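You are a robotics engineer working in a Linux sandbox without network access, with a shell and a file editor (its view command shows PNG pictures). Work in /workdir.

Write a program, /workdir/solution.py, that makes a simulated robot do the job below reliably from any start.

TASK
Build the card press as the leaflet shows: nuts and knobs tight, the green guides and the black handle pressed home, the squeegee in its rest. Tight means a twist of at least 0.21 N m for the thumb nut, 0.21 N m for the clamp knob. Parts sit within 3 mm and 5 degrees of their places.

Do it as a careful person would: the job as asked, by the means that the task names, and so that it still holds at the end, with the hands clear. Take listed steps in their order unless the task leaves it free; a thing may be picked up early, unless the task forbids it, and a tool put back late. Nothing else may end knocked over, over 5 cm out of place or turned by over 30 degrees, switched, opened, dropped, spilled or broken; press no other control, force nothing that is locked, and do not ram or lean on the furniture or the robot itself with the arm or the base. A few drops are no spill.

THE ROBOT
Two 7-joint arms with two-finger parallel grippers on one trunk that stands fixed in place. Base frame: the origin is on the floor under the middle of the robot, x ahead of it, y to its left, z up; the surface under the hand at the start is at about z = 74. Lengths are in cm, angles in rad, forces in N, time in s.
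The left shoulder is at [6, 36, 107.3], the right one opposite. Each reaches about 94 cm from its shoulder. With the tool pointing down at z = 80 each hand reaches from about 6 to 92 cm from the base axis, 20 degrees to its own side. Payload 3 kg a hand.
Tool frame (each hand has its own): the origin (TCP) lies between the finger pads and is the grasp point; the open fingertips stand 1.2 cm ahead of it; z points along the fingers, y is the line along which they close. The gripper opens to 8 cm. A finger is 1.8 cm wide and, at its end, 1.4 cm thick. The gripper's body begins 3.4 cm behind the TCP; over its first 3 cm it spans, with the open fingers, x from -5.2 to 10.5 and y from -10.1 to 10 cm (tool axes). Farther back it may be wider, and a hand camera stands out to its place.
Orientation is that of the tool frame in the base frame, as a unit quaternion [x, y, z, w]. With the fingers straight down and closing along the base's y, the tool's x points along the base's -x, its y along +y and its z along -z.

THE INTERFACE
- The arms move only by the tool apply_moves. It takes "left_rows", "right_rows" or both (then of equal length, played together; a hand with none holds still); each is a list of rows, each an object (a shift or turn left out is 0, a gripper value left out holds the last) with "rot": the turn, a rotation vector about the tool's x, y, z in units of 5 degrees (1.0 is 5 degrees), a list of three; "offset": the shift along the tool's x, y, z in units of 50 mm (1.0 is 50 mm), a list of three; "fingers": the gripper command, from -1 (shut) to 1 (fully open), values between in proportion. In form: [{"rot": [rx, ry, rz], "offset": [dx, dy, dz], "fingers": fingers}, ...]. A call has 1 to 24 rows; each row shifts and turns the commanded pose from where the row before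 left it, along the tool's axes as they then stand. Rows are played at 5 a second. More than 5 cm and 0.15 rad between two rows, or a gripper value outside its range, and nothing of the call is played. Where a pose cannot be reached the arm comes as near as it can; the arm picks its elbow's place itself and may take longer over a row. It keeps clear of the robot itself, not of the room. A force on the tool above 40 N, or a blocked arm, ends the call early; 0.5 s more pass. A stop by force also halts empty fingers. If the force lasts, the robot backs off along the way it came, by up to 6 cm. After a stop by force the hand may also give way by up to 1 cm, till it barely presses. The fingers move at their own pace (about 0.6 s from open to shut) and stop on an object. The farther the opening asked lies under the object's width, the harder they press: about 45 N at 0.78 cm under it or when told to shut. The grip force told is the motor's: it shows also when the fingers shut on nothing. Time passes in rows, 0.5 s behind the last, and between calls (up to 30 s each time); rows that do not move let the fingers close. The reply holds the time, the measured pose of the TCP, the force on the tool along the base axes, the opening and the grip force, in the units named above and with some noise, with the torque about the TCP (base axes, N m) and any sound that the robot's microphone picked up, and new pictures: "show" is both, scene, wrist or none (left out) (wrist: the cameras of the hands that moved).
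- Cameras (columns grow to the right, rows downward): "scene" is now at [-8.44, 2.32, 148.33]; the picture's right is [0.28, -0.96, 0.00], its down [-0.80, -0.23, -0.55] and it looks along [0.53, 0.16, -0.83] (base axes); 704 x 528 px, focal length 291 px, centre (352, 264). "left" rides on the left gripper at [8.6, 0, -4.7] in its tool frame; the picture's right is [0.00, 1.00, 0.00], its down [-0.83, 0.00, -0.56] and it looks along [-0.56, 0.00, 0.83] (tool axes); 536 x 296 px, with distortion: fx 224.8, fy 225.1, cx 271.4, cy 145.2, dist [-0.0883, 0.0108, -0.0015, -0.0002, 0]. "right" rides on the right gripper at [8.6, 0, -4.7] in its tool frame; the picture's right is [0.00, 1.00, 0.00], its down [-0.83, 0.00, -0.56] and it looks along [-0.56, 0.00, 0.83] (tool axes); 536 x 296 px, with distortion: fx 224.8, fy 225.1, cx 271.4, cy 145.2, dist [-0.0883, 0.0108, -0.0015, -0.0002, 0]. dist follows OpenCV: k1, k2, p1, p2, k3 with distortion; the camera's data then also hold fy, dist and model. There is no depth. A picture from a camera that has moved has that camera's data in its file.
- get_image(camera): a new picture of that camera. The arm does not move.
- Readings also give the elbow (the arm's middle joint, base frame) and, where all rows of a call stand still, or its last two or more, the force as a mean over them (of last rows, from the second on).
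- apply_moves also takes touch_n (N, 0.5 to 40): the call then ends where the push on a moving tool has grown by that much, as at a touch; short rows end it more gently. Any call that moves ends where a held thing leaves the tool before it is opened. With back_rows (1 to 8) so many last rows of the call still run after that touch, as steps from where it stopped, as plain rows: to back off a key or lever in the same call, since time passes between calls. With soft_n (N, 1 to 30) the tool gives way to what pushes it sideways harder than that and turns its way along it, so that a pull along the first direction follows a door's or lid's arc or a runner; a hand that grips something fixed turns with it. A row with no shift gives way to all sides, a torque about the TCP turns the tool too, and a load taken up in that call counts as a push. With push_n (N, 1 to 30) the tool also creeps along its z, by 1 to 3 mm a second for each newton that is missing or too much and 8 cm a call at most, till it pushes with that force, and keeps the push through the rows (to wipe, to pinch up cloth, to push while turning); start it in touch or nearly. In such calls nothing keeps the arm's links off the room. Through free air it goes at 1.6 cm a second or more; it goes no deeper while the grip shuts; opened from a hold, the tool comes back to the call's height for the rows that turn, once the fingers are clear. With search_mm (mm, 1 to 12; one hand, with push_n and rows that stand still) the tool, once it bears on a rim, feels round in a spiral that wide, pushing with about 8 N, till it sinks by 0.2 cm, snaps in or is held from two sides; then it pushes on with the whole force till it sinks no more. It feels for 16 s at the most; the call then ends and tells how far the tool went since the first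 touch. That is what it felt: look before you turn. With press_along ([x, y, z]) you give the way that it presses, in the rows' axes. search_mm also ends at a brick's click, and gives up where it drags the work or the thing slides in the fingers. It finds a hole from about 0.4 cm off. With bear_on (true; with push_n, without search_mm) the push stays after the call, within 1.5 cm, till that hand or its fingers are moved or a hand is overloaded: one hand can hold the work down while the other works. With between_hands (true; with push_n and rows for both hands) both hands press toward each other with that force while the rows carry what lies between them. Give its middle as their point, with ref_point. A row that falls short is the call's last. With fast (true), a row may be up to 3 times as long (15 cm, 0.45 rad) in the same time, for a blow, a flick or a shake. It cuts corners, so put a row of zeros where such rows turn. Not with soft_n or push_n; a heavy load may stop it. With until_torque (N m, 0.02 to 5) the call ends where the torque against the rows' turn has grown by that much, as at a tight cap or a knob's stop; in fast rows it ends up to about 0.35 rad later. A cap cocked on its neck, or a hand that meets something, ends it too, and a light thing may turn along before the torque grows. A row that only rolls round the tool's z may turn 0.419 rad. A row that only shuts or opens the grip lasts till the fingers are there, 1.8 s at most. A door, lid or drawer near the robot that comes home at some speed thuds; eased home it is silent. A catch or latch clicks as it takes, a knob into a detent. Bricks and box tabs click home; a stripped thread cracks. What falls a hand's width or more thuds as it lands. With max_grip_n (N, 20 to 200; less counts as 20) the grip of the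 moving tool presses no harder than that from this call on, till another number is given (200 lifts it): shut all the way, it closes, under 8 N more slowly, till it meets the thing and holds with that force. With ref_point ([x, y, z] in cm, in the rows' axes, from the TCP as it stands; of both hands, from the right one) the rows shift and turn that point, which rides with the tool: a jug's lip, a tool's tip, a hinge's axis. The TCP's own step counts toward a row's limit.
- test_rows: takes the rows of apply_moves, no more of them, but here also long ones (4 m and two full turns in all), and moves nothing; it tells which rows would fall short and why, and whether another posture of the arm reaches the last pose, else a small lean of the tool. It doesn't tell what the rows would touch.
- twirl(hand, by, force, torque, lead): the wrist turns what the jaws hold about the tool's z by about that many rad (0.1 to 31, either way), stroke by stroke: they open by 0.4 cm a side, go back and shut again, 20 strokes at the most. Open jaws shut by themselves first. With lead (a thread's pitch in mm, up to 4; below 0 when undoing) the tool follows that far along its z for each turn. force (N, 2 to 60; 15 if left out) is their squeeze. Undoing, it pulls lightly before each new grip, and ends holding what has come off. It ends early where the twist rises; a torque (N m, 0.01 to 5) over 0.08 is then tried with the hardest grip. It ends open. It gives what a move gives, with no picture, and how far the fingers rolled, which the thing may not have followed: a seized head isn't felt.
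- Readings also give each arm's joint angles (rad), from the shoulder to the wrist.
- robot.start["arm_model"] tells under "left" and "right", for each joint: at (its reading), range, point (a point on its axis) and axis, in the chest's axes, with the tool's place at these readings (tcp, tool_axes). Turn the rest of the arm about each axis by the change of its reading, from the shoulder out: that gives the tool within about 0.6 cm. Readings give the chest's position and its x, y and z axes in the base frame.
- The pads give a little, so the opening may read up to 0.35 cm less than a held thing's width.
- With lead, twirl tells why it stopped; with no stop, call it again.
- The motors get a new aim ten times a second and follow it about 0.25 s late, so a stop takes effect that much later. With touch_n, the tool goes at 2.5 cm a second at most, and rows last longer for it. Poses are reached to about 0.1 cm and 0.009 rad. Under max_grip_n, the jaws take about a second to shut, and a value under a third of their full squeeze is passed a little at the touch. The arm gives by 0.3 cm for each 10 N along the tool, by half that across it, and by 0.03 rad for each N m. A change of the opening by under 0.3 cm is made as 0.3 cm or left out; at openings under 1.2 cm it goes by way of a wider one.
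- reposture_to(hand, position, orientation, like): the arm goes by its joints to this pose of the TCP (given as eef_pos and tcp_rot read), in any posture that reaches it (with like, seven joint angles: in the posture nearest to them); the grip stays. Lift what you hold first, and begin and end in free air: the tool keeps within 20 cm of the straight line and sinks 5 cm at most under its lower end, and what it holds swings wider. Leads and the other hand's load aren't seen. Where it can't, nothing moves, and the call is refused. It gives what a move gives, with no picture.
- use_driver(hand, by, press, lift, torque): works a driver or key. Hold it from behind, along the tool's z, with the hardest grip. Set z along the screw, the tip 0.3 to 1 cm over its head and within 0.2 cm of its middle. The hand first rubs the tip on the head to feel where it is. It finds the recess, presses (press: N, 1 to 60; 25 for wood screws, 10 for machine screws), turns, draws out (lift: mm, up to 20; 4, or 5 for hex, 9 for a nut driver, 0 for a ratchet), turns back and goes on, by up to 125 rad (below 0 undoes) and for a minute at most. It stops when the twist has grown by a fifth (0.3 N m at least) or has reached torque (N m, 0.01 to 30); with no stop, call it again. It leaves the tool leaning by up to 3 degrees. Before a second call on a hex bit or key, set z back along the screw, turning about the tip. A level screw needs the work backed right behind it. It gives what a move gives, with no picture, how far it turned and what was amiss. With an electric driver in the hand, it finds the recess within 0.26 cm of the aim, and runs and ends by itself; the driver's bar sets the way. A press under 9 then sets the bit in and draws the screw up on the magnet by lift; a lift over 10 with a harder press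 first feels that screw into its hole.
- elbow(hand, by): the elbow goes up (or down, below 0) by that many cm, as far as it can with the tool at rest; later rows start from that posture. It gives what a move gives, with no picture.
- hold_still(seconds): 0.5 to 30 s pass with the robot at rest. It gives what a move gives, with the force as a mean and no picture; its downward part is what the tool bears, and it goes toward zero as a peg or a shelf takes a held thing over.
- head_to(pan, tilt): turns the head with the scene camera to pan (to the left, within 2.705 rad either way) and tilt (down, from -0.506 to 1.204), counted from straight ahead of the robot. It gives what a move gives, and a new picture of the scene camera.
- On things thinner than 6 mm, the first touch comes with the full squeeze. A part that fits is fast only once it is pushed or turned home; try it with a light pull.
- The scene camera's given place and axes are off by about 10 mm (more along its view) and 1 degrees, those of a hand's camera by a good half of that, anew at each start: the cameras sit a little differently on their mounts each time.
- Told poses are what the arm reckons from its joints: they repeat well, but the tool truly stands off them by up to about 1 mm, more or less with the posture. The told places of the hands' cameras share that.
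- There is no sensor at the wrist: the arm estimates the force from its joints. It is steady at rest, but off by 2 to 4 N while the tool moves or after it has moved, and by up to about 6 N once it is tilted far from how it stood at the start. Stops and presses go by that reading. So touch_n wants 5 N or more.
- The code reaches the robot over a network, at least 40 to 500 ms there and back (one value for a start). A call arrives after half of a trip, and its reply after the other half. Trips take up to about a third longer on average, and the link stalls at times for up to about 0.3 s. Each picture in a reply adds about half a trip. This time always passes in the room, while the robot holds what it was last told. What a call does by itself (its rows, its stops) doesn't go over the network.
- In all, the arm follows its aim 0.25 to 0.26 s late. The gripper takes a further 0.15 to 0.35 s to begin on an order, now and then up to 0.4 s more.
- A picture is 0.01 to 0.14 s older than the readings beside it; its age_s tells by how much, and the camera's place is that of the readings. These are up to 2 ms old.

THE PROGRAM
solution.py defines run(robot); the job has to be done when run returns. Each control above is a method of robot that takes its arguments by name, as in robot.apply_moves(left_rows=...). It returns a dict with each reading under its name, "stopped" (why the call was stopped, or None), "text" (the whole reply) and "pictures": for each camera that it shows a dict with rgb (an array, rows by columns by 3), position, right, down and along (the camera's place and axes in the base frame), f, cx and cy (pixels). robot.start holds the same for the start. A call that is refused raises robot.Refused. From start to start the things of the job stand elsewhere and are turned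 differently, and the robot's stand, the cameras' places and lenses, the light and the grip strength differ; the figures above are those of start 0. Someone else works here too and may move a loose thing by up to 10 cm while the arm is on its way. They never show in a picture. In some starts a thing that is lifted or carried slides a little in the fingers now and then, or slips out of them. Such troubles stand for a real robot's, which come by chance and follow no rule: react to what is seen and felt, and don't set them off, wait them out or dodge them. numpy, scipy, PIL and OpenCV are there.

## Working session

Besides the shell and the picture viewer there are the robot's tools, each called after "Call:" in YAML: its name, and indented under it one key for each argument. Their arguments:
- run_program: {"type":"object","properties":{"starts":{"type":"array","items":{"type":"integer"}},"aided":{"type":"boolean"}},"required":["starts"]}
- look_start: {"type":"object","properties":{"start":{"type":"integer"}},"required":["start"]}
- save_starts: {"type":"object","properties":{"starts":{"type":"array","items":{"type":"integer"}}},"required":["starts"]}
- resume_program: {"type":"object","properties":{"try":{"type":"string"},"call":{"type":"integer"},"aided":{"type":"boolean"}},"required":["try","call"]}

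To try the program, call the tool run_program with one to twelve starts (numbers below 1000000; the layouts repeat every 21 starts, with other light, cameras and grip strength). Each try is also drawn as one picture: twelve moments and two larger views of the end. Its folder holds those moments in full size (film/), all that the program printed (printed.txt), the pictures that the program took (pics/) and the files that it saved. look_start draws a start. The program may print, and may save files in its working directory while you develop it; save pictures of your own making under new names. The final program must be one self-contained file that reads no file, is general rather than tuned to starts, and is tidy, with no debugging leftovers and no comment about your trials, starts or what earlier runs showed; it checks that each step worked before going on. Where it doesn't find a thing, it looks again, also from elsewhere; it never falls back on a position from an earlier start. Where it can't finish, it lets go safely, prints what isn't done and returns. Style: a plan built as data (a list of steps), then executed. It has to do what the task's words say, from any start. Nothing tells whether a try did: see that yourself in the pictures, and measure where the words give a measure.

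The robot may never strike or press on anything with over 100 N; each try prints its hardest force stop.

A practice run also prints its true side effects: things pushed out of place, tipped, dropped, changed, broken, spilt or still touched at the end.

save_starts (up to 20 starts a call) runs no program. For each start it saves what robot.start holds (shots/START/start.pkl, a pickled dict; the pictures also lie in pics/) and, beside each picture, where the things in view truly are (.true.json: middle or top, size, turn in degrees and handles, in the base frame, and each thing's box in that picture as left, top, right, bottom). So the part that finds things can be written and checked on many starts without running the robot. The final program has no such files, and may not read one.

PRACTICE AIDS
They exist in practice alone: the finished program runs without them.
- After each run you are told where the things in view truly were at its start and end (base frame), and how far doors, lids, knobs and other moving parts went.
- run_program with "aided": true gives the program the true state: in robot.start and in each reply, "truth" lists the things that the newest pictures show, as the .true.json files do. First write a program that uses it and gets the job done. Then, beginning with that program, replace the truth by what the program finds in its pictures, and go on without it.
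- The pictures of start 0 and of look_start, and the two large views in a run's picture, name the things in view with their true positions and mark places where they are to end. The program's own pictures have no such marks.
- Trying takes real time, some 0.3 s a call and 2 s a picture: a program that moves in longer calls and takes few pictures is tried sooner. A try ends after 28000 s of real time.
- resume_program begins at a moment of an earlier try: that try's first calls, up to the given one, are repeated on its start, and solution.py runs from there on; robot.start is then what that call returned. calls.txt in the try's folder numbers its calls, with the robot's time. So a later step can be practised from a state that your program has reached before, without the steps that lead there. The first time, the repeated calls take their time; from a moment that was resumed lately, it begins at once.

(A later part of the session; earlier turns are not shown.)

```bash
cd /workdir/src && cat g_plan.py h_skill.py k_run.py
```

```text
# ---------------------------------------------------------------- choosing grasps

STEEPEST = 58
REGRASP = 12


def tilt(tools):
    return angle(tools[..., :3, 2], -Z)


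def way_up(tools):
    """The direction nearest to straight up that keeps a part between the fingers."""
    return unit(Z - tools[..., :3, 1] * tools[..., 2:3, 1])


def room_cost(tools, widths, heights):
    """How cramped the hand is at each pose around a part of that width; infinite without room."""
    widths = np.broadcast_to(widths, len(tools))
    cost = np.where(tilt(tools) < STEEPEST, (tilt(tools) / 25) ** 2 + tilt(tools) / 25, np.inf)
    checks = [(0, 0.7, 0.15, 0.07, np.inf), (0, None, 0.45, 0.25, np.inf), (0, 0, 0, 0.07, np.inf),
              (1.5, 0.7, 0.15, 0.07, np.inf), (0, 1.4, 0.45, 0.07, 1.5), (0, None, 1.5, 0.6, 1.5)]
    for lift, opening, within, needed, penalty in checks:
        left = np.flatnonzero(cost < np.inf)
        points = PALM_POINTS if opening is None else finger_points(widths[left] + opening)
        room = heights.headroom(shifted(tools[left], lift * way_up(tools[left])), points, within)
        cost[left[room < needed]] += penalty
    return cost


def pose_cost(arms, tools, widths, heights):
    """For each arm, the cost of working at each tool pose and of coming down to it."""
    room = room_cost(tools, widths, heights)
    free = np.flatnonzero(room < np.inf)
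    costs = np.tile(room, (len(arms), 1))
    for arm, cost in zip(arms, costs):
        cost[free] += np.maximum(arm.strain(tools[free], heights), arm.strain(shifted(tools[free], 5 * Z), heights))
    return costs


def grasp_costs(arms, kind, at, heights, allowed=np.s_[:]):
    """By arm and grasp, for a part at this pose: the least cost, and the tool pose that has it."""
    tools = kind.tools(at)
    costs = np.full((len(arms), *tools.shape[:2]), np.inf)
    widths = np.repeat(kind.widths[allowed], tools.shape[1])
    costs[:, allowed] = pose_cost(arms, tools[allowed].reshape(-1, 4, 4), widths, heights).reshape(len(arms), -1, tools.shape[1])
    return costs.min(2), tools[np.arange(len(tools)), costs.argmin(2)]


LEVEL = HeightMap([box((5, 65), (-30, 30), (0, 1))])
LEVEL_SPOT = np.array([35, 0, 1])


def release(kind, grip, width, up):
    """The cost and the tool pose for letting go of a held part on a floor at the origin, so that it
    comes to lie with this direction of it up."""
    ups = kind.symmetries[:, :3, :3] @ unit(up) @ grip[:3, :3].T
    up = ups[ups[:, 2].argmin()]
    lean = angle(up, -Z)
    if lean > STEEPEST + kind.slack:
        return np.inf, None
    slacks = np.linspace(0, min(lean, kind.slack), 3)
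    tools = np.array([pose(rot=DOWN @ turn(unit(np.cross(up, -Z)) * (lean - slack))) for slack in slacks])
    tools[:, 2, 3] = -(tools[:, 2, :3] @ carry(grip, kind.shape.corners).T).min(1)
    costs = room_cost(shifted(tools, LEVEL_SPOT), width, LEVEL) + slacks / 4
    return costs.min(), tools[costs.argmin()]


class Handling:
    """The ways to bring a kind of part to its goal: in one grasp, or by setting it down in between
    to turn it over or to change hands."""

    def __init__(self, scene, kind, goal, heights):
        self.scene, self.arms, self.kind, self.goal = scene, scene.arms, kind, goal
        self.direct = grasp_costs(self.arms, kind, goal, heights, kind.fitting)[0]
        arrive = np.array([[release(kind, inverse(grasp), width, up)[0]
                            for grasp, width in zip(kind.grasps, kind.widths)] for up in kind.lies])
        self.leave = []
        for rest in kind.rests:
            tools = kind.tools(shifted(rest, LEVEL_SPOT))
            widths = np.repeat(kind.widths, tools.shape[1])
            self.leave.append(room_cost(tools.reshape(-1, 4, 4), widths, LEVEL).reshape(len(tools), -1).min(1))
        self.onward = self.direct + kind.costs
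        for _ in kind.lies:
            self.from_rest = np.array([(leave + self.onward).min() for leave in self.leave])
            self.onward = np.minimum(self.direct, REGRASP + (arrive + self.from_rest[:, None]).min(0)) + kind.costs

    def first_grasp(self, at, heights):
        """The cost, the arm, the tool pose and the width of the best grasp of a part at this pose."""
        costs, tools = grasp_costs(self.arms, self.kind, at, heights, self.onward.min(0) < np.inf)
        costs += self.onward
        arm, grasp = np.unravel_index(costs.argmin(), costs.shape)
        dbg_plan(self, arm, grasp, costs, tools, at)
        return costs.min(), self.arms[arm], tools[arm, grasp], self.kind.widths[grasp]

    def goal_tool(self, arm):
        """The best tool pose that puts the held part at its goal; None if this grip will not do."""
        if self.kind.axial and angle(arm.grip[:3, 2], -Z) > 8:
            return None
        spins = np.array([pose(rot=turn(Z * spin)) for spin in range(0, 360, 10)])
        tools = self.goal @ (spins if self.kind.axial else self.kind.symmetries) @ inverse(arm.grip)
        costs = pose_cost([arm], shifted(tools, 0.1 * Z), arm.width, self.scene.heights())[0]
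        return tools[costs.argmin()] if costs.min() < np.inf else None

    def free_spots(self, heights):
        """Some level spots with room around them, spread over the mat and the base."""
        scene, radius = self.scene, self.kind.shape.radius
        grid = carry(scene.base, level_points(np.arange(-10, 13, 2), np.arange(-40, 41, 2), 0).reshape(-1, 3))
        disc = np.vstack([circle(r, 0, 36) for r in np.linspace(0, radius + 2, 20)])
        tops = heights.height(grid[:, None] + disc, 0.45)
        grid[:, 2] = tops.max(1)
        holes = length(grid[:, None] - carry(scene.base, GUIDE_HOLES)).min(1)
        grid = grid[(np.ptp(tops, axis=1) < 0.1) & (holes > 3.5) & (grid[:, 2] < scene.ground.height(grid) + 0.1)]
        crowding = np.maximum(0, heights.height(grid[:, None] + 2.2 * disc) - grid[:, 2:]).mean(1)
        spots = []
        for spot in grid[np.argsort(crowding + abs(grid[:, 1]) / 200)]:
            if all(length(spot - other) > 7 for other in spots):
                spots.append(spot)
        return spots[:16]

    def resting_place(self, arm):
        """Where to set the held part down so that a better grasp can follow: the tool pose."""
        kind, heights = self.kind, self.scene.heights()
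        places = np.array([pose(spot, turn(Z * yaw)) for spot in self.free_spots(heights) for yaw in range(0, 360, 30)])
        options = []
        for up, leave, onward in zip(kind.lies, self.leave, self.from_rest):
            cost, tool = release(kind, arm.grip, arm.width, up)
            if cost < np.inf and len(places):
                options.append((cost + min(onward, 99), tool, up, leave))
        for _, tool, up, leave in sorted(options, key=lambda option: option[0]):
            costs = pose_cost([arm], places @ tool, arm.width, heights)[0]
            held = tool @ arm.grip
            ups = kind.symmetries[:, :3, :3] @ up @ held[:3, :3].T
            lying = pose(kind.resting(up)[:3, 3] + held[:3, 3] * [1, 1, 0], swing(ups[ups[:, 2].argmax()], Z) @ held[:3, :3])
            likely = np.argsort(leave + self.onward.min(0))[:4]
            tried = [number for number in np.argsort(costs)[:60] if costs[number] < np.inf]
            totals = [costs[number] + min(99, (grasp_costs(self.arms, kind, places[number] @ lying, heights, likely)[0]
                                               + self.onward).min()) for number in tried]
            if tried:
                dbg('rest', up, min(totals), P(places[tried[np.argmin(totals)]] @ lying))
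                return places[tried[np.argmin(totals)]] @ tool
        raise Setback(f"there is no room to set the {kind.name} down")


# ---------------------------------------------------------------- handling parts

TWIST = 0.38


@dataclass
class Step:
    """A part and its place on the base or on an earlier part. way: how far above that place it first
    meets what takes it; finish: what makes it fast; pitch: that of its thread, in mm."""
    name: str
    spot: tuple
    way: float
    finish: str = "lay"
    on: str = "base"
    yaw: float = 0
    pitch: float = 0


def upright(at):
    return pose(at[:3, 3], swing(at[:3, 2], np.sign(at[2, 2]) * Z) @ at[:3, :3])


def nearest_alike(kind, at, other):
    """Of the poses in which a part looks as at this one, the nearest to the other."""
    if kind.fold > 12:
        return pose(at[:3, 3], swing(other[:3, 2], at[:3, 2]) @ other[:3, :3])
    return min(at @ kind.symmetries, key=lambda alike: length(difference(other, alike)[3:]))


class Builder(Workplace):

    def carrier(self, step):
        return next((part for part in self.parts if part.kind.name == step.on), None)

    def goal(self, step):
        carrier = self.carrier(step)
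        return upright(carrier.pose if carrier else self.base) @ pose(step.spot, turn(Z * step.yaw))

    def pick(self, part, handling):
        """Measure a loose part, take it and lift it a little. Gives the arm."""
        kind = part.kind
        cost, arm, tool, width = handling.first_grasp(part.pose, self.heights(part))
        if cost == np.inf:
            arm, tool = self.nearer_arm(part.pose[:3, 3]), pose(rot=DOWN)
        views = self.look_around(arm, part, heading(-tool[:3, 0]))
        self.measure(part, views)
        cost, arm, tool, width = handling.first_grasp(part.pose, self.heights(part))
        if cost == np.inf:
            raise Setback(f"the fingers cannot get at the {kind.name}")
        roomy = self.heights(part).headroom(tool[None], finger_points(width + 1.4), 0.45)[0] > 0.07
        self.go(arm, shifted(tool, 3.2 * way_up(tool)), min(8, width + (1.4 if roomy else 0.7)))
        before, view = part.pose, arm.look()
        self.measure(part, views + [view])
        part.pose = nearest_alike(kind, part.pose, before)
        change = difference(before, part.pose)
        dbg('follow', change)
        if length(change[:3]) > 0.4 or length(change[3:]) > 8 or rating(kind, part.pose, [view], self.solids(part)) < 0.18:
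            raise Setback(f"the {kind.name} does not lie as it seemed to")
        tool = part.pose @ inverse(before) @ tool
        if not (arm.settle(shifted(tool, 2.5 * way_up(tool))) and arm.move(tool, 2.5, touch_n=8)):
            raise Setback(f"the fingers met something on the way to the {kind.name}")
        arm.grip = inverse(arm.pose) @ part.pose
        arm.open_to(0, max_grip_n=200)
        arm.load, part.pose = part, None
        arm.move(shifted(tool, 3 * Z), 6)
        self.check_grip(arm)
        return arm

    def check_grip(self, arm):
        """See how the held part sits in the fingers. Gives the view."""
        kind, view = arm.load.kind, arm.look()
        if arm.width < 0.3:
            raise Setback(f"the {kind.name} is not in the fingers")
        fits = [fit(kind.shape, arm.pose, [view], (5, 4, 3, 2, 1.5), (0.1, 0.1, 0.01, 0.7, 0.7, 0.7), within=arm.grip)]
        fits += [fit(kind.shape, shifted(arm.pose, -slid * Z), [view], (9, 6, 4, 3, 2, 1.5), (0.5, 0.1, 0.5, 3, 10, 3),
                     within=arm.grip) for slid in (0, 0.5)]
        scores = [edge_score(kind.shape, at, [view]) for at in fits]
        best = np.argmax(np.add(scores, [0.15, 0, 0]))
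        dbg_grip(arm, fits[best], scores[best], view, np.array(scores))
        arm.grip = inverse(arm.pose) @ fits[best]
        view.hand_solids += [solid.moved(fits[best]) for solid in kind.shape.solids]
        return view

    def let_go(self, arm):
        arm.load.pose, arm.load = arm.pose @ arm.grip, None
        arm.open_to(arm.width + 1)

    def set_down(self, arm, handling):
        part, tool = arm.load, handling.resting_place(arm)
        lying = tool @ arm.grip
        self.go(arm, shifted(tool, 3 * Z))
        self.check_grip(arm)
        arm.move(shifted(lying @ inverse(arm.grip), 0.03 * Z), 2.5, touch_n=7)
        self.let_go(arm)
        part.pose = self.settled(part.kind, part.pose)
        arm.move(shifted(arm.aim, 3 * way_up(tool)), 6)

    def insert(self, arm, tool, step):
        """Bring the held part over its place, take aim again, and lower it as far as it goes."""
        carrier, within = self.carrier(step), inverse(self.goal(step)) @ tool @ arm.grip
        self.go(arm, shifted(tool, (step.way + 1.2) * Z))
        view = self.check_grip(arm)
        self.track_base([view])
        if carrier:
            before = carrier.pose
            carrier.pose = fit(carrier.kind.shape, carrier.pose, [view], (6, 4, 3, 2, 1.5),
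                               (0.1, 0.1, 0.005, 1e-3, 1e-3, 0.2), self.solids(carrier))
            dbg('carrier', difference(before, carrier.pose), edge_score(carrier.kind.shape, carrier.pose, [view], self.solids(carrier)))
        placed = self.goal(step) @ within
        tool = placed @ inverse(arm.grip)
        arm.settle(shifted(tool, (step.way + 0.3) * Z))
        arm.move(tool, 1.2, touch_n=9)
        dbg('inserted', difference(placed, arm.pose @ arm.grip))
        if arm.pose[2, 3] > tool[2, 3] + {"lay": 0.3, "screw": 1, "press": -1}[step.finish]:
            arm.play([arm.aim] * 5, push_n=20 if step.finish == "press" else 10, search_mm=3, show="wrist")
            dbg('searched', difference(placed, arm.pose @ arm.grip))
        return placed

    def lay(self, arm, step, placed):
        self.let_go(arm)

    def press(self, arm, step, placed):
        """Push the part home with the shut fingertips."""
        part = arm.load
        self.let_go(arm)
        top = pose(carry(placed, Z * (part.kind.shape.corners[:, 2].max() + 1.2)), upright(arm.aim))
        arm.move(shifted(top, (step.way + 0.4) * Z), 6, show="wrist")
        dbg('before press', dbg_true(step.name, placed[:3, 3]).get('centre'))
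        arm.open_to(0)
        arm.move(shifted(top, -1.3 * Z), 1, touch_n=30)
        dbg('pressed', arm.pose[2, 3] - top[2, 3])
        part.pose = placed

    def screw(self, arm, step, placed):
        """Run a nut down its stud and pull it tight."""
        part = arm.load
        part.pose, arm.load = placed, None
        arm.call("twirl", by=12, torque=TWIST, lead=step.pitch)
        for _ in range(5):
            if arm.stopped:
                break
            arm.move(upright(shifted(arm.aim, (placed[2, 3] + 0.85 - arm.aim[2, 3]) * Z)))
            arm.call("twirl", by=31, torque=TWIST, lead=0.1)

    def build(self, step):
        kind = KINDS[step.name]
        loose = [part for part in self.parts if part.kind is kind and not part.seated]
        for part in loose:
            self.find(part)
        handling = Handling(self, kind, self.goal(step), self.heights())
        part = min(loose, key=lambda part: handling.first_grasp(part.pose, self.heights(part))[0])
        for _ in range(4):
            arm = self.pick(part, handling)
            tool = handling.goal_tool(arm)
            if tool is not None:
                break
            self.set_down(arm, handling)
        else:
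            raise Setback(f"the {kind.name} would not turn the right way up")
        placed = self.insert(arm, tool, step)
        getattr(self, step.finish)(arm, step, placed)
        arm.move(shifted(arm.aim, 3 * way_up(arm.aim)), 6)
        views = self.look_around(arm, part, heading(-arm.aim[:3, 0]))
        self.track_base(views)
        self.measure(part, views)
        miss = difference(self.goal(step), nearest_alike(kind, part.pose, self.goal(step)))
        dbg('RESULT', step.name, miss, dbg_true(step.name, placed[:3, 3]).get('centre'))
        if length(miss[:3]) > 0.3 or length(miss[3:5]) > 4:
            raise Setback(f"the {kind.name} does not sit in its place")
        part.seated = True

    def recover(self):
        """After a setback: note what has left the fingers, and lift the hands clear."""
        for arm in self.arms:
            if arm.load:
                arm.look()
                if arm.width < 0.3:
                    arm.load.last_seen, arm.load = arm.pose[:3, 3], None
            if arm.aim[2, 3] < self.table + 12:
                arm.move(shifted(arm.aim, 4 * way_up(arm.aim)), 6)


# ---------------------------------------------------------------- the leaflet

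PLAN = [*(Step("block", (10.5, 10.5 * side, 0.97), 4.4) for side in SIDES),
        Step("beam", (9.2, 0, 1), 1.9),
        *(Step("cover", (10.5, 10.5 * side, 2.39), 2.45) for side in SIDES),
        *(Step("nut", (12.6, 10.5 * side, 3.83), 1.57, "screw", pitch=1.25) for side in SIDES),
        *(Step("guide", hole + 0.2 * Z, 1.1, "press") for hole in GUIDE_HOLES),
        Step("screen", (-0.95, 0, 1.2), 1.8),
        Step("bar", (-1.3, 0, 1.44), 2.4, on="beam", yaw=90),
        *(Step("knob", (-1.3, 5.5 * side, 3.08), 1.52, "screw", on="beam", pitch=1) for side in SIDES),
        Step("handle", (-7, 0, 2.8), 1.15, "press", on="screen"),
        Step("squeegee", (-12.5, 0, 3.7), 1.1)]
```

```bash
cd /workdir/src && cat dev_pre.py x_run.py x_opt.py res.py st.py vf.py vv.py vt.py p1.py p2.py; ls ../runs | tail -20; ls ../v | head -50
```

```text
import pickle as _pk, time as _tm, os as _os
np.set_printoptions(precision=2, suppress=True, linewidth=220)
_D = dict(n=0, calls=0, t0=_tm.time(), clock=0, log=None, truth={})
def dbg(*a):
    if _D['log'] is None: _D['log'] = open('log.txt', 'w', buffering=1) if __name__ != '__main__' and not _os.environ.get('OFFLINE') else __import__('sys').stdout
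    print('[%d %.0f %.0f]' % (_D['calls'], _D['clock'], _tm.time() - _D['t0']), *[round(float(x), 2) if isinstance(x, (float, np.floating)) else x for x in a], file=_D['log'])
def dbg_view(arm, picture, reply):
    if _os.environ.get('OFFLINE'): return
    _os.makedirs('views', exist_ok=True)
    arm.view.n = _D['n']; _D['truth'] = reply.get('truth') or []
    p = dict(picture); p['png'] = cv2.imencode('.png', p.pop('rgb'))[1]
    _pk.dump(dict(picture=p, hand=arm.hand, tool=arm.pose, width=arm.width, correction=arm.correction, truth=reply.get('truth'), mount=arm.mount), open('views/%03d.pkl' % _D['n'], 'wb'))
    _D['n'] += 1
def dbg_call(arm, what, options):
    _D['calls'] += 1
    lines = arm.text.split('\n')
    for l in lines:
        if l.startswith('clock'): _D['clock'] = float(l.split(':')[1])
    extra = [l for l in lines if not l.startswith(('clock', 'left_', 'right_', 'chest', 'head', 'left joints', 'right joints'))]
    dbg('   ', arm.hand[0], what, {k: round(float(v), 2) if isinstance(v, float) else v for k, v in options.items() if v is not None and k != 'show'} or '', 'v%d' % (_D['n'] - 1) if 'show' in options else '', arm.pose[:3, 3], 'e', arm.pose[:3, 3] - arm.aim[:3, 3], turn_vector(arm.pose @ inverse(arm.aim)).round(1), 'F', arm.force.round(0), 'T', arm.torque, 'w', arm.width, round(arm.squeeze), *extra)
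def dbg_save(name, data):
    if not _os.environ.get('OFFLINE'): _pk.dump(data, open(name + '.pkl', 'wb'))
def P(at):
    return '%s tilt %.1f/%.0f yaw %.1f' % (at[:3, 3], angle(at[:3, 2], Z), heading(at[:3, 2]), heading(at[:3, 0]))
_ALT = []
def dbg_alt(score, at):
    if _os.environ.get('OFFLINE'): _ALT.append((score, at))
def dbg_plan(h, arm, grasp, costs, tools, at):
    g = h.kind.grasps[grasp]
    dbg('plan', h.kind.name, P(at), '->', HANDS[arm], 'cost %.1f direct %.1f' % (costs.min(), h.direct[arm, grasp]), 'grasp', g[:3, 3], 'off %.0f w %.1f' % (angle(g[:3, 2], -Z), h.kind.widths[grasp]), 'tooltilt %.0f yaw %.0f' % (tilt(tools[arm, grasp]), heading(-tools[arm, grasp][:3, 0])))
_FITS = []
def dbg_fit(label, kind, at, views, score):
    if at is not None:
        _FITS.append((label, kind.name, at, [v.n for v in views], score, _D['calls'])); dbg_save('fits', _FITS)
def dbg_measure(w, part, score, at, views, others):
    dbg_fit('measure', part.kind, at if at is not None else part.pose, views, score)
    if at is None: return dbg('measure', part.kind.name, 'nothing')
    dbg('measure', part.kind.name, score, np.array([rating(part.kind, at, [v], others) for v in views]), P(at), 'moved', (at - part.pose)[:3, 3], 'mid', carry(at, part.kind.middle))
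def dbg_grip(arm, at, score, view, scores):
    dbg_fit('grip', arm.load.kind, at, [view], score)
    g = inverse(arm.pose) @ at
    dbg('grip', arm.load.kind.name, scores, g[:3, 3], 'change', (g - arm.grip)[:3, 3], turn_vector(g @ inverse(arm.grip)).round(1))
def dbg_checkpoint(w, number):
    state = dict(number=number, calls=_D['calls'], n=_D['n'], base=w.base, leaflet=w.leaflet, parts=[(p.kind.name, p.pose, p.last_seen, p.seated) for p in w.parts],
                 arms=[dict(correction=a.correction, white=a.white, mounts=[np.mean(a.mounts, 0)] * 20, mount=a.mount, aim=a.aim) for a in w.arms], model=(w.robot.start['arm_model'], w.robot.start['chest position']))
    dbg_save('ck%d' % number, state); dbg_save('base', (w.base, [a.correction for a in w.arms])); dbg('=== STEP', number, PLAN[number].name if number < len(PLAN) else 'end')
def dbg_restore(robot):
    state = _pk.loads(__import__('base64').b64decode(_RESUME))
    robot.start.setdefault('arm_model', state['model'][0]); robot.start.setdefault('chest position', state['model'][1])
    w = Builder(robot); w.set_fixtures(state['base'], state['leaflet']); _D['calls'] = state['calls']
    w.parts = [Part(KINDS[n], *r) for n, *r in state['parts']]
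    for a, d in zip(w.arms, state['arms']): a.__dict__.update(d)
    return w, state['number']
def dbg_true(name, near):
    t = [t for t in _D['truth'] if name in t['name']]
    return min(t, key=lambda t: length(np.subtract(t['centre'], near))) if t else {}
def dbg_keys(reply):
    if 'strokes' in reply['text']: dbg('keys', [k for k in reply if not k.startswith(('left', 'right', 'chest'))])


def run(robot):
    import traceback
    if robot.start['clock'] > 1:
        w, first = dbg_restore(robot)
    else:
        w, first = Builder(robot), 0
        w.find_base(); ov = w.overview(w.calibrate()); w.find_leaflet(ov)
        w.parts = [Part(KINDS[s.name]) for s in PLAN]; w.take_stock(ov, [w.table + 0.6])
    for number in range(first, LAST):
        dbg_checkpoint(w, number)
        for attempt in range(3):
            try:
                w.build(PLAN[number]); break
            except Setback as e:
                dbg('SETBACK', e); print(number, e); w.recover()
                if any(a.load for a in w.arms): return
        else: return
    dbg_checkpoint(w, LAST)
LAST = 17
import sys, base64, pickle
# usage: res.py run step [LAST]: writes x_opt.py for resuming
d = open('/workdir/runs/%s/ck%s.pkl' % (sys.argv[1], sys.argv[2]), 'rb').read()
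open('x_opt.py', 'w').write('LAST = %s\n_RESUME = %r\n' % (sys.argv[3] if len(sys.argv) > 3 else 17, base64.b64encode(d)))
print('call', pickle.loads(d)['calls'])
import sys, re, glob, collections, numpy as np
np.set_printoptions(precision=2, suppress=True, linewidth=200)
ins = collections.defaultdict(list); res = collections.defaultdict(list); tw = []
def vec(l): return [float(x) for x in re.search(r'\] \D*\[([^\]]*)\]', l).group(1).split()]
for f in sorted(glob.glob('/workdir/runs/%s_*/log.txt' % sys.argv[1])):
    name = None; k = f.split('start')[1].split('/')[0]; t = []
    for l in open(f):
        if '=== STEP' in l:
            if t: tw.append('%s:%s %s' % (k, name[0], ' '.join(t))); t = []
            name = l.split()[-1]
        if '] inserted' in l: ins[name].append(vec(l))
        if '] RESULT' in l: res[name].append(vec(l))
        if ' twirl {' in l:
            m = re.search(r'rolled: (\S+) strokes: \d+(.*)', l); t.append('%.0f' % float(m.group(1)) + m.group(2).replace(' stopped: the twist at the wrist rose to the torque asked for', '*')[:80])
for n in ins:
    print(n, 'z:', ' '.join('%.2f' % v for v in sorted(np.array(ins[n])[:, 2])).replace('0.', '.'))
    if res[n]: r = np.array(res[n]); print('     result mean', r.mean(0), 'max', abs(r).max(0))
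print(' | '.join(tw))
from off import *
# usage: vf.py run first_call last_call [label] [size]
run = sys.argv[1]; a, b = int(sys.argv[2]), int(sys.argv[3]); lab = sys.argv[4] if len(sys.argv) > 4 else ''; size = int(sys.argv[5]) if len(sys.argv) > 5 else 240
ims = []
for label, name, at, ns, score, call in pickle.load(open('/workdir/runs/%s/fits.pkl' % run, 'rb')):
    if a <= call <= b and lab in label + name:
        for n in ns: ims.append(tag(crop(loadview(run, n), KINDS[name].shape, at, size), '%d %s v%d %.2f' % (call, label[:1], n, score)))
grid(ims[:48], min(len(ims), 1500 // size), 'a')
from off import *
run = sys.argv[1]
grid([tag(loadview(run, int(n)).raw, n) for n in sys.argv[2:]], 3 if len(sys.argv) > 6 or len(sys.argv) == 5 else 2, 'a')
from off import *
run = sys.argv[1]; ck = pickle.load(open('/workdir/runs/%s/ck%s.pkl' % (run, sys.argv[2]), 'rb'))
ims = []
for n in sys.argv[3:]:
    v = loadview(run, int(n)); im = cv2.resize(v.raw, None, fx=1.4, fy=1.4, interpolation=cv2.INTER_CUBIC)
    ims.append(tag(draw(im, v, BASE, ck['base'], 1.4), n))
grid(ims, 2, 'a')
from off import *
import solution, time
GOALS = dict(block=[pose([10.5, s * 10.5, .97]) for s in (1, -1)], beam=[pose([9.2, 0, 1.0])], cover=[pose([10.5, s * 10.5, 2.39]) for s in (1, -1)], nut=[pose([12.6, s * 10.5, 3.83]) for s in (1, -1)],
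  guide=[pose(h + [0, 0, .2]) for h in GUIDE_HOLES], screen=[pose([-.9, 0, 1.2])], bar=[pose([7.9, 0, 2.44], turn(Z * 90))], knob=[pose([7.9, s * 5.5, 4.08]) for s in (1, -1)], handle=[pose([-7.9, 0, 4])], squeegee=[pose([-12.5, 0, 3.7])])
class Fake:
    def __init__(s, k): s.start = pickle.load(open('/workdir/shots/%d/start.pkl' % k, 'rb'))
def work(k):
    t0 = time.time(); out = []
    if not VERBOSE: solution.dbg = lambda *a: 0
    base, leaf, found = pickle.load(open('/workdir/v/layout%d.pkl' % k, 'rb'))
    w = Workplace(Fake(k)); w.set_fixtures(base, leaf); w.parts = [Part(KINDS[n], a) for n, a, _ in found]
    for p in w.parts:
        s = w.settled(p.kind, p.pose)
        if angle(s[:3, 2], p.pose[:3, 2]) < 4 and p.kind.name != 'squeegee': p.pose = s
    for name, goals in GOALS.items():
        for goal in goals:
            kind = KINDS[name]; H = Handling(w, kind, base @ goal, w.heights())
            part = min([p for p in w.parts if p.kind is kind and not p.seated], key=lambda p: H.first_grasp(p.pose, w.heights(p))[0]); txt = ''
            for n in range(5):
                cost, arm, tool, width = H.first_grasp(part.pose, w.heights(part))
                if cost == np.inf: txt += '!!NOGRASP(%s d%.0f)' % (P(inverse(base) @ part.pose), H.direct.min()); break
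                txt += '%s%.0f' % (arm.hand[0].upper(), tilt(tool)); arm.grip = inverse(tool) @ part.pose; arm.width = width; part.pose = None
                if H.goal_tool(arm) is not None: break
                try: t = H.resting_place(arm)
                except Setback: txt += '!!NOREST'; break
                txt += '>%.0f,' % tilt(t); part.pose = w.settled(kind, t @ arm.grip)
            else: txt += '!!LOOP'
            part.pose = base @ goal; part.seated = True; out.append(name[:2] + ':' + txt)
    return '%d (%.0fs) ' % (k, time.time() - t0) + ' '.join(out)
if __name__ == '__main__':
    VERBOSE = len(sys.argv) == 2
    from multiprocessing import Pool
    for o in Pool(2).imap(work, list(map(int, sys.argv[1:])) or list(RUNS)): print(o)
from off import *
k = KINDS['guide']
print(len(k.grasps), k.fitting.sum())
for rest in k.rests:
    tools = k.tools(shifted(rest, LEVEL_SPOT))
    for g in np.flatnonzero(k.fitting):
        for s in range(0,24,2):
            t = tools[g, s][None]
            print(s, 'tilt %.0f' % tilt(t)[0], 'xz %.2f' % t[0,2,0], 'tcp z %.2f' % (t[0,2,3]-1), [round(float(LEVEL.headroom(t, p, 0)[0]),2) for p in (finger_points(k.widths[g]), finger_points(k.widths[g]+.7), PALM_POINTS)])
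010_start16
010_start17
010_start18
010_start19
010_start20
011_start1
011_start12
011_start2
011_start3
012_start1
013_start1
014_start12
015_start0
015_start10
015_start11
015_start13
015_start17
015_start4
015_start7
015_start9
a.png
all0.png
all1.png
all2.png
all3.png
b.png
c.png
l0.png
l1.png
l2.png
layout0.pkl
layout1.pkl
layout10.pkl
layout11.pkl
layout13.pkl
layout14.pkl
layout15.pkl
layout16.pkl
layout18.pkl
layout19.pkl
layout2.pkl
layout20.pkl
layout3.pkl
layout4.pkl
layout5.pkl
layout6.pkl
layout7.pkl
layout8.pkl
layout9.pkl
```

```bash
cd /workdir; ls; ls runs/015_start0; cat src/off.py; grep -n "SETBACK" runs/015_*/log.txt | cut -c1-200
```

```text
__pycache__
pics
runs
shots
solution.py
src
start0
v
base.pkl
calls.txt
ck0.pkl
ck1.pkl
ck10.pkl
ck11.pkl
ck12.pkl
ck13.pkl
ck14.pkl
ck15.pkl
ck16.pkl
ck2.pkl
ck3.pkl
ck4.pkl
ck5.pkl
ck6.pkl
ck7.pkl
ck8.pkl
ck9.pkl
film
film.png
fits.pkl
log.txt
pics
printed.txt
solution.py
views
import os, sys, pickle, glob, json
os.environ['OFFLINE']='1'
sys.path.insert(0,'/workdir')
from solution import *
def loadview(run, n, corr=None):
    d = pickle.load(open('/workdir/runs/%s/views/%03d.pkl' % (run, n), 'rb'))
    p = dict(d['picture']); p['rgb'] = cv2.imdecode(p['png'], 1)
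    c = d['correction'] if corr is None else corr[HANDS.index(d['hand'])]
    v = View(p, c, [s.moved(d['tool']) for s in finger_solids(d['width'], 0.15)])
    v.raw = p['rgb']; v.tool = d['tool']; v.hand = d['hand']; v.truth = d['truth']; v.n = n; v.width = d['width']; v.mount = d['mount']
    return v
def loadrun(run):
    base, corr = pickle.load(open('/workdir/runs/%s/base.pkl' % run, 'rb'))[:2]
    n = len(glob.glob('/workdir/runs/%s/views/*.pkl' % run))
    return base, corr, [loadview(run, k, corr) for k in range(n)]
def grid(ims, cols, name=None):
    h = max(i.shape[0] for i in ims); w = max(i.shape[1] for i in ims)
    rows = -(-len(ims) // cols); out = np.zeros((rows * h, cols * w, 3), np.uint8)
    for k, i in enumerate(ims):
        i = np.clip(i, 0, 255).astype(np.uint8)
        if i.ndim == 2: i = np.dstack([i] * 3)
        out[k // cols * h:k // cols * h + i.shape[0], k % cols * w:k % cols * w + i.shape[1]] = i
    if name: cv2.imwrite('/workdir/v/%s.png' % name, out[..., ::-1])
    return out
def tag(im, text, at=(3, 14), col=(255, 255, 0)):
    im = np.ascontiguousarray(np.clip(im, 0, 255).astype(np.uint8))
    cv2.putText(im, str(text), at, 0, 0.45, (0, 0, 0), 3); cv2.putText(im, str(text), at, 0, 0.45, col, 1); return im
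def draw(im, view, shape, at, s=1, col=(255, 0, 255), origin=(0, 0)):
    index, _ = shape.seen_from(carry(inverse(at), view.eye))
    pts = carry(at, shape.points[index]); pts = pts[view.shows(pts)] if len(pts) else pts
    for x, y in (view.project(pts) - origin + 0.5) * s:
        cv2.circle(im, (int(x), int(y)), 0 if s < 3 else 1, col, -1)
    return im
def crop(view, shape, at, size=200, col=(255, 0, 255), more=()):
    px = view.project(carry(at, shape.corners)); c = (px.min(0) + px.max(0)) / 2; r = int(max((px.max(0) - px.min(0)).max() * 0.7, 12))
    o = c.astype(int) - r; s = size / (2 * r)
    im = cv2.warpAffine(view.raw, np.array([[s, 0, (0.5 - o[0]) * s - .5], [0, s, (0.5 - o[1]) * s - .5]]), (size, size), flags=cv2.INTER_CUBIC)
    for sh, a, cl in [(shape, at, col), *more]: draw(im, view, sh, a, s, cl, o)
    return im
RUNS = {k: ('009_start%d' if k < 12 else '010_start%d') % k for k in range(21) if k not in (12, 17)}
def truth(views):
    out = {}
    for v in views:
        for t in v.truth or []: out[(t['name'], tuple(t['centre']))] = t
    return list(out.values())
runs/015_start0/log.txt:171:[115 220 282] SETBACK the fingers cannot get at the beam
runs/015_start0/log.txt:680:[431 1199 1603] SETBACK the guide does not sit in its place
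runs/015_start0/log.txt:986:[621 1869 2670] SETBACK the squeegee does not sit in its place
runs/015_start0/log.txt:997:[627 1882 2679] SETBACK the fingers cannot get at the squeegee
runs/015_start0/log.txt:1006:[631 1888 2684] SETBACK the fingers cannot get at the squeegee
runs/015_start10/log.txt:653:[417 1280 1806] SETBACK the guide does not sit in its place
runs/015_start10/log.txt:665:[424 1300 1821] SETBACK the fingers cannot get at the guide
runs/015_start10/log.txt:675:[429 1310 1829] SETBACK the fingers cannot get at the guide
runs/015_start11/log.txt:169:[113 218 286] SETBACK the fingers cannot get at the beam
runs/015_start11/log.txt:605:[383 1041 1515] SETBACK there is no room to set the guide down
runs/015_start13/log.txt:103:[73 160 195] SETBACK the block does not lie as it seemed to
runs/015_start13/log.txt:113:[78 171 205] SETBACK the block is not where it was
runs/015_start13/log.txt:256:[168 370 403] SETBACK the left hand did not get there: stopped in row 5 (left hand): the held thing left the tool; the commanded pose is now the measured one
runs/015_start13/log.txt:601:[383 1174 1510] SETBACK there is no room to set the guide down
runs/015_start17/log.txt:98:[71 150 194] SETBACK the block is not where it was
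runs/015_start17/log.txt:193:[131 273 331] SETBACK the fingers cannot get at the beam
runs/015_start17/log.txt:202:[135 280 338] SETBACK the fingers cannot get at the beam
runs/015_start17/log.txt:211:[139 287 344] SETBACK the fingers cannot get at the beam
runs/015_start4/log.txt:387:[244 900 1496] SETBACK there is no room to set the guide down
runs/015_start7/log.txt:139:[95 194 234] SETBACK the block does not lie as it seemed to
runs/015_start7/log.txt:148:[100 204 244] SETBACK the block is not where it was
runs/015_start7/log.txt:205:[137 288 338] SETBACK the fingers cannot get at the beam
runs/015_start7/log.txt:501:[316 1096 1757] SETBACK the guide does not sit in its place
runs/015_start7/log.txt:514:[321 1106 1765] SETBACK the fingers cannot get at the guide
runs/015_start7/log.txt:527:[326 1115 1773] SETBACK the fingers cannot get at the guide
runs/015_start9/log.txt:516:[330 1086 1499] SETBACK the guide does not sit in its place
runs/015_start9/log.txt:530:[337 1108 1514] SETBACK the fingers cannot get at the guide
runs/015_start9/log.txt:543:[343 1120 1524] SETBACK the fingers cannot get at the guide
```

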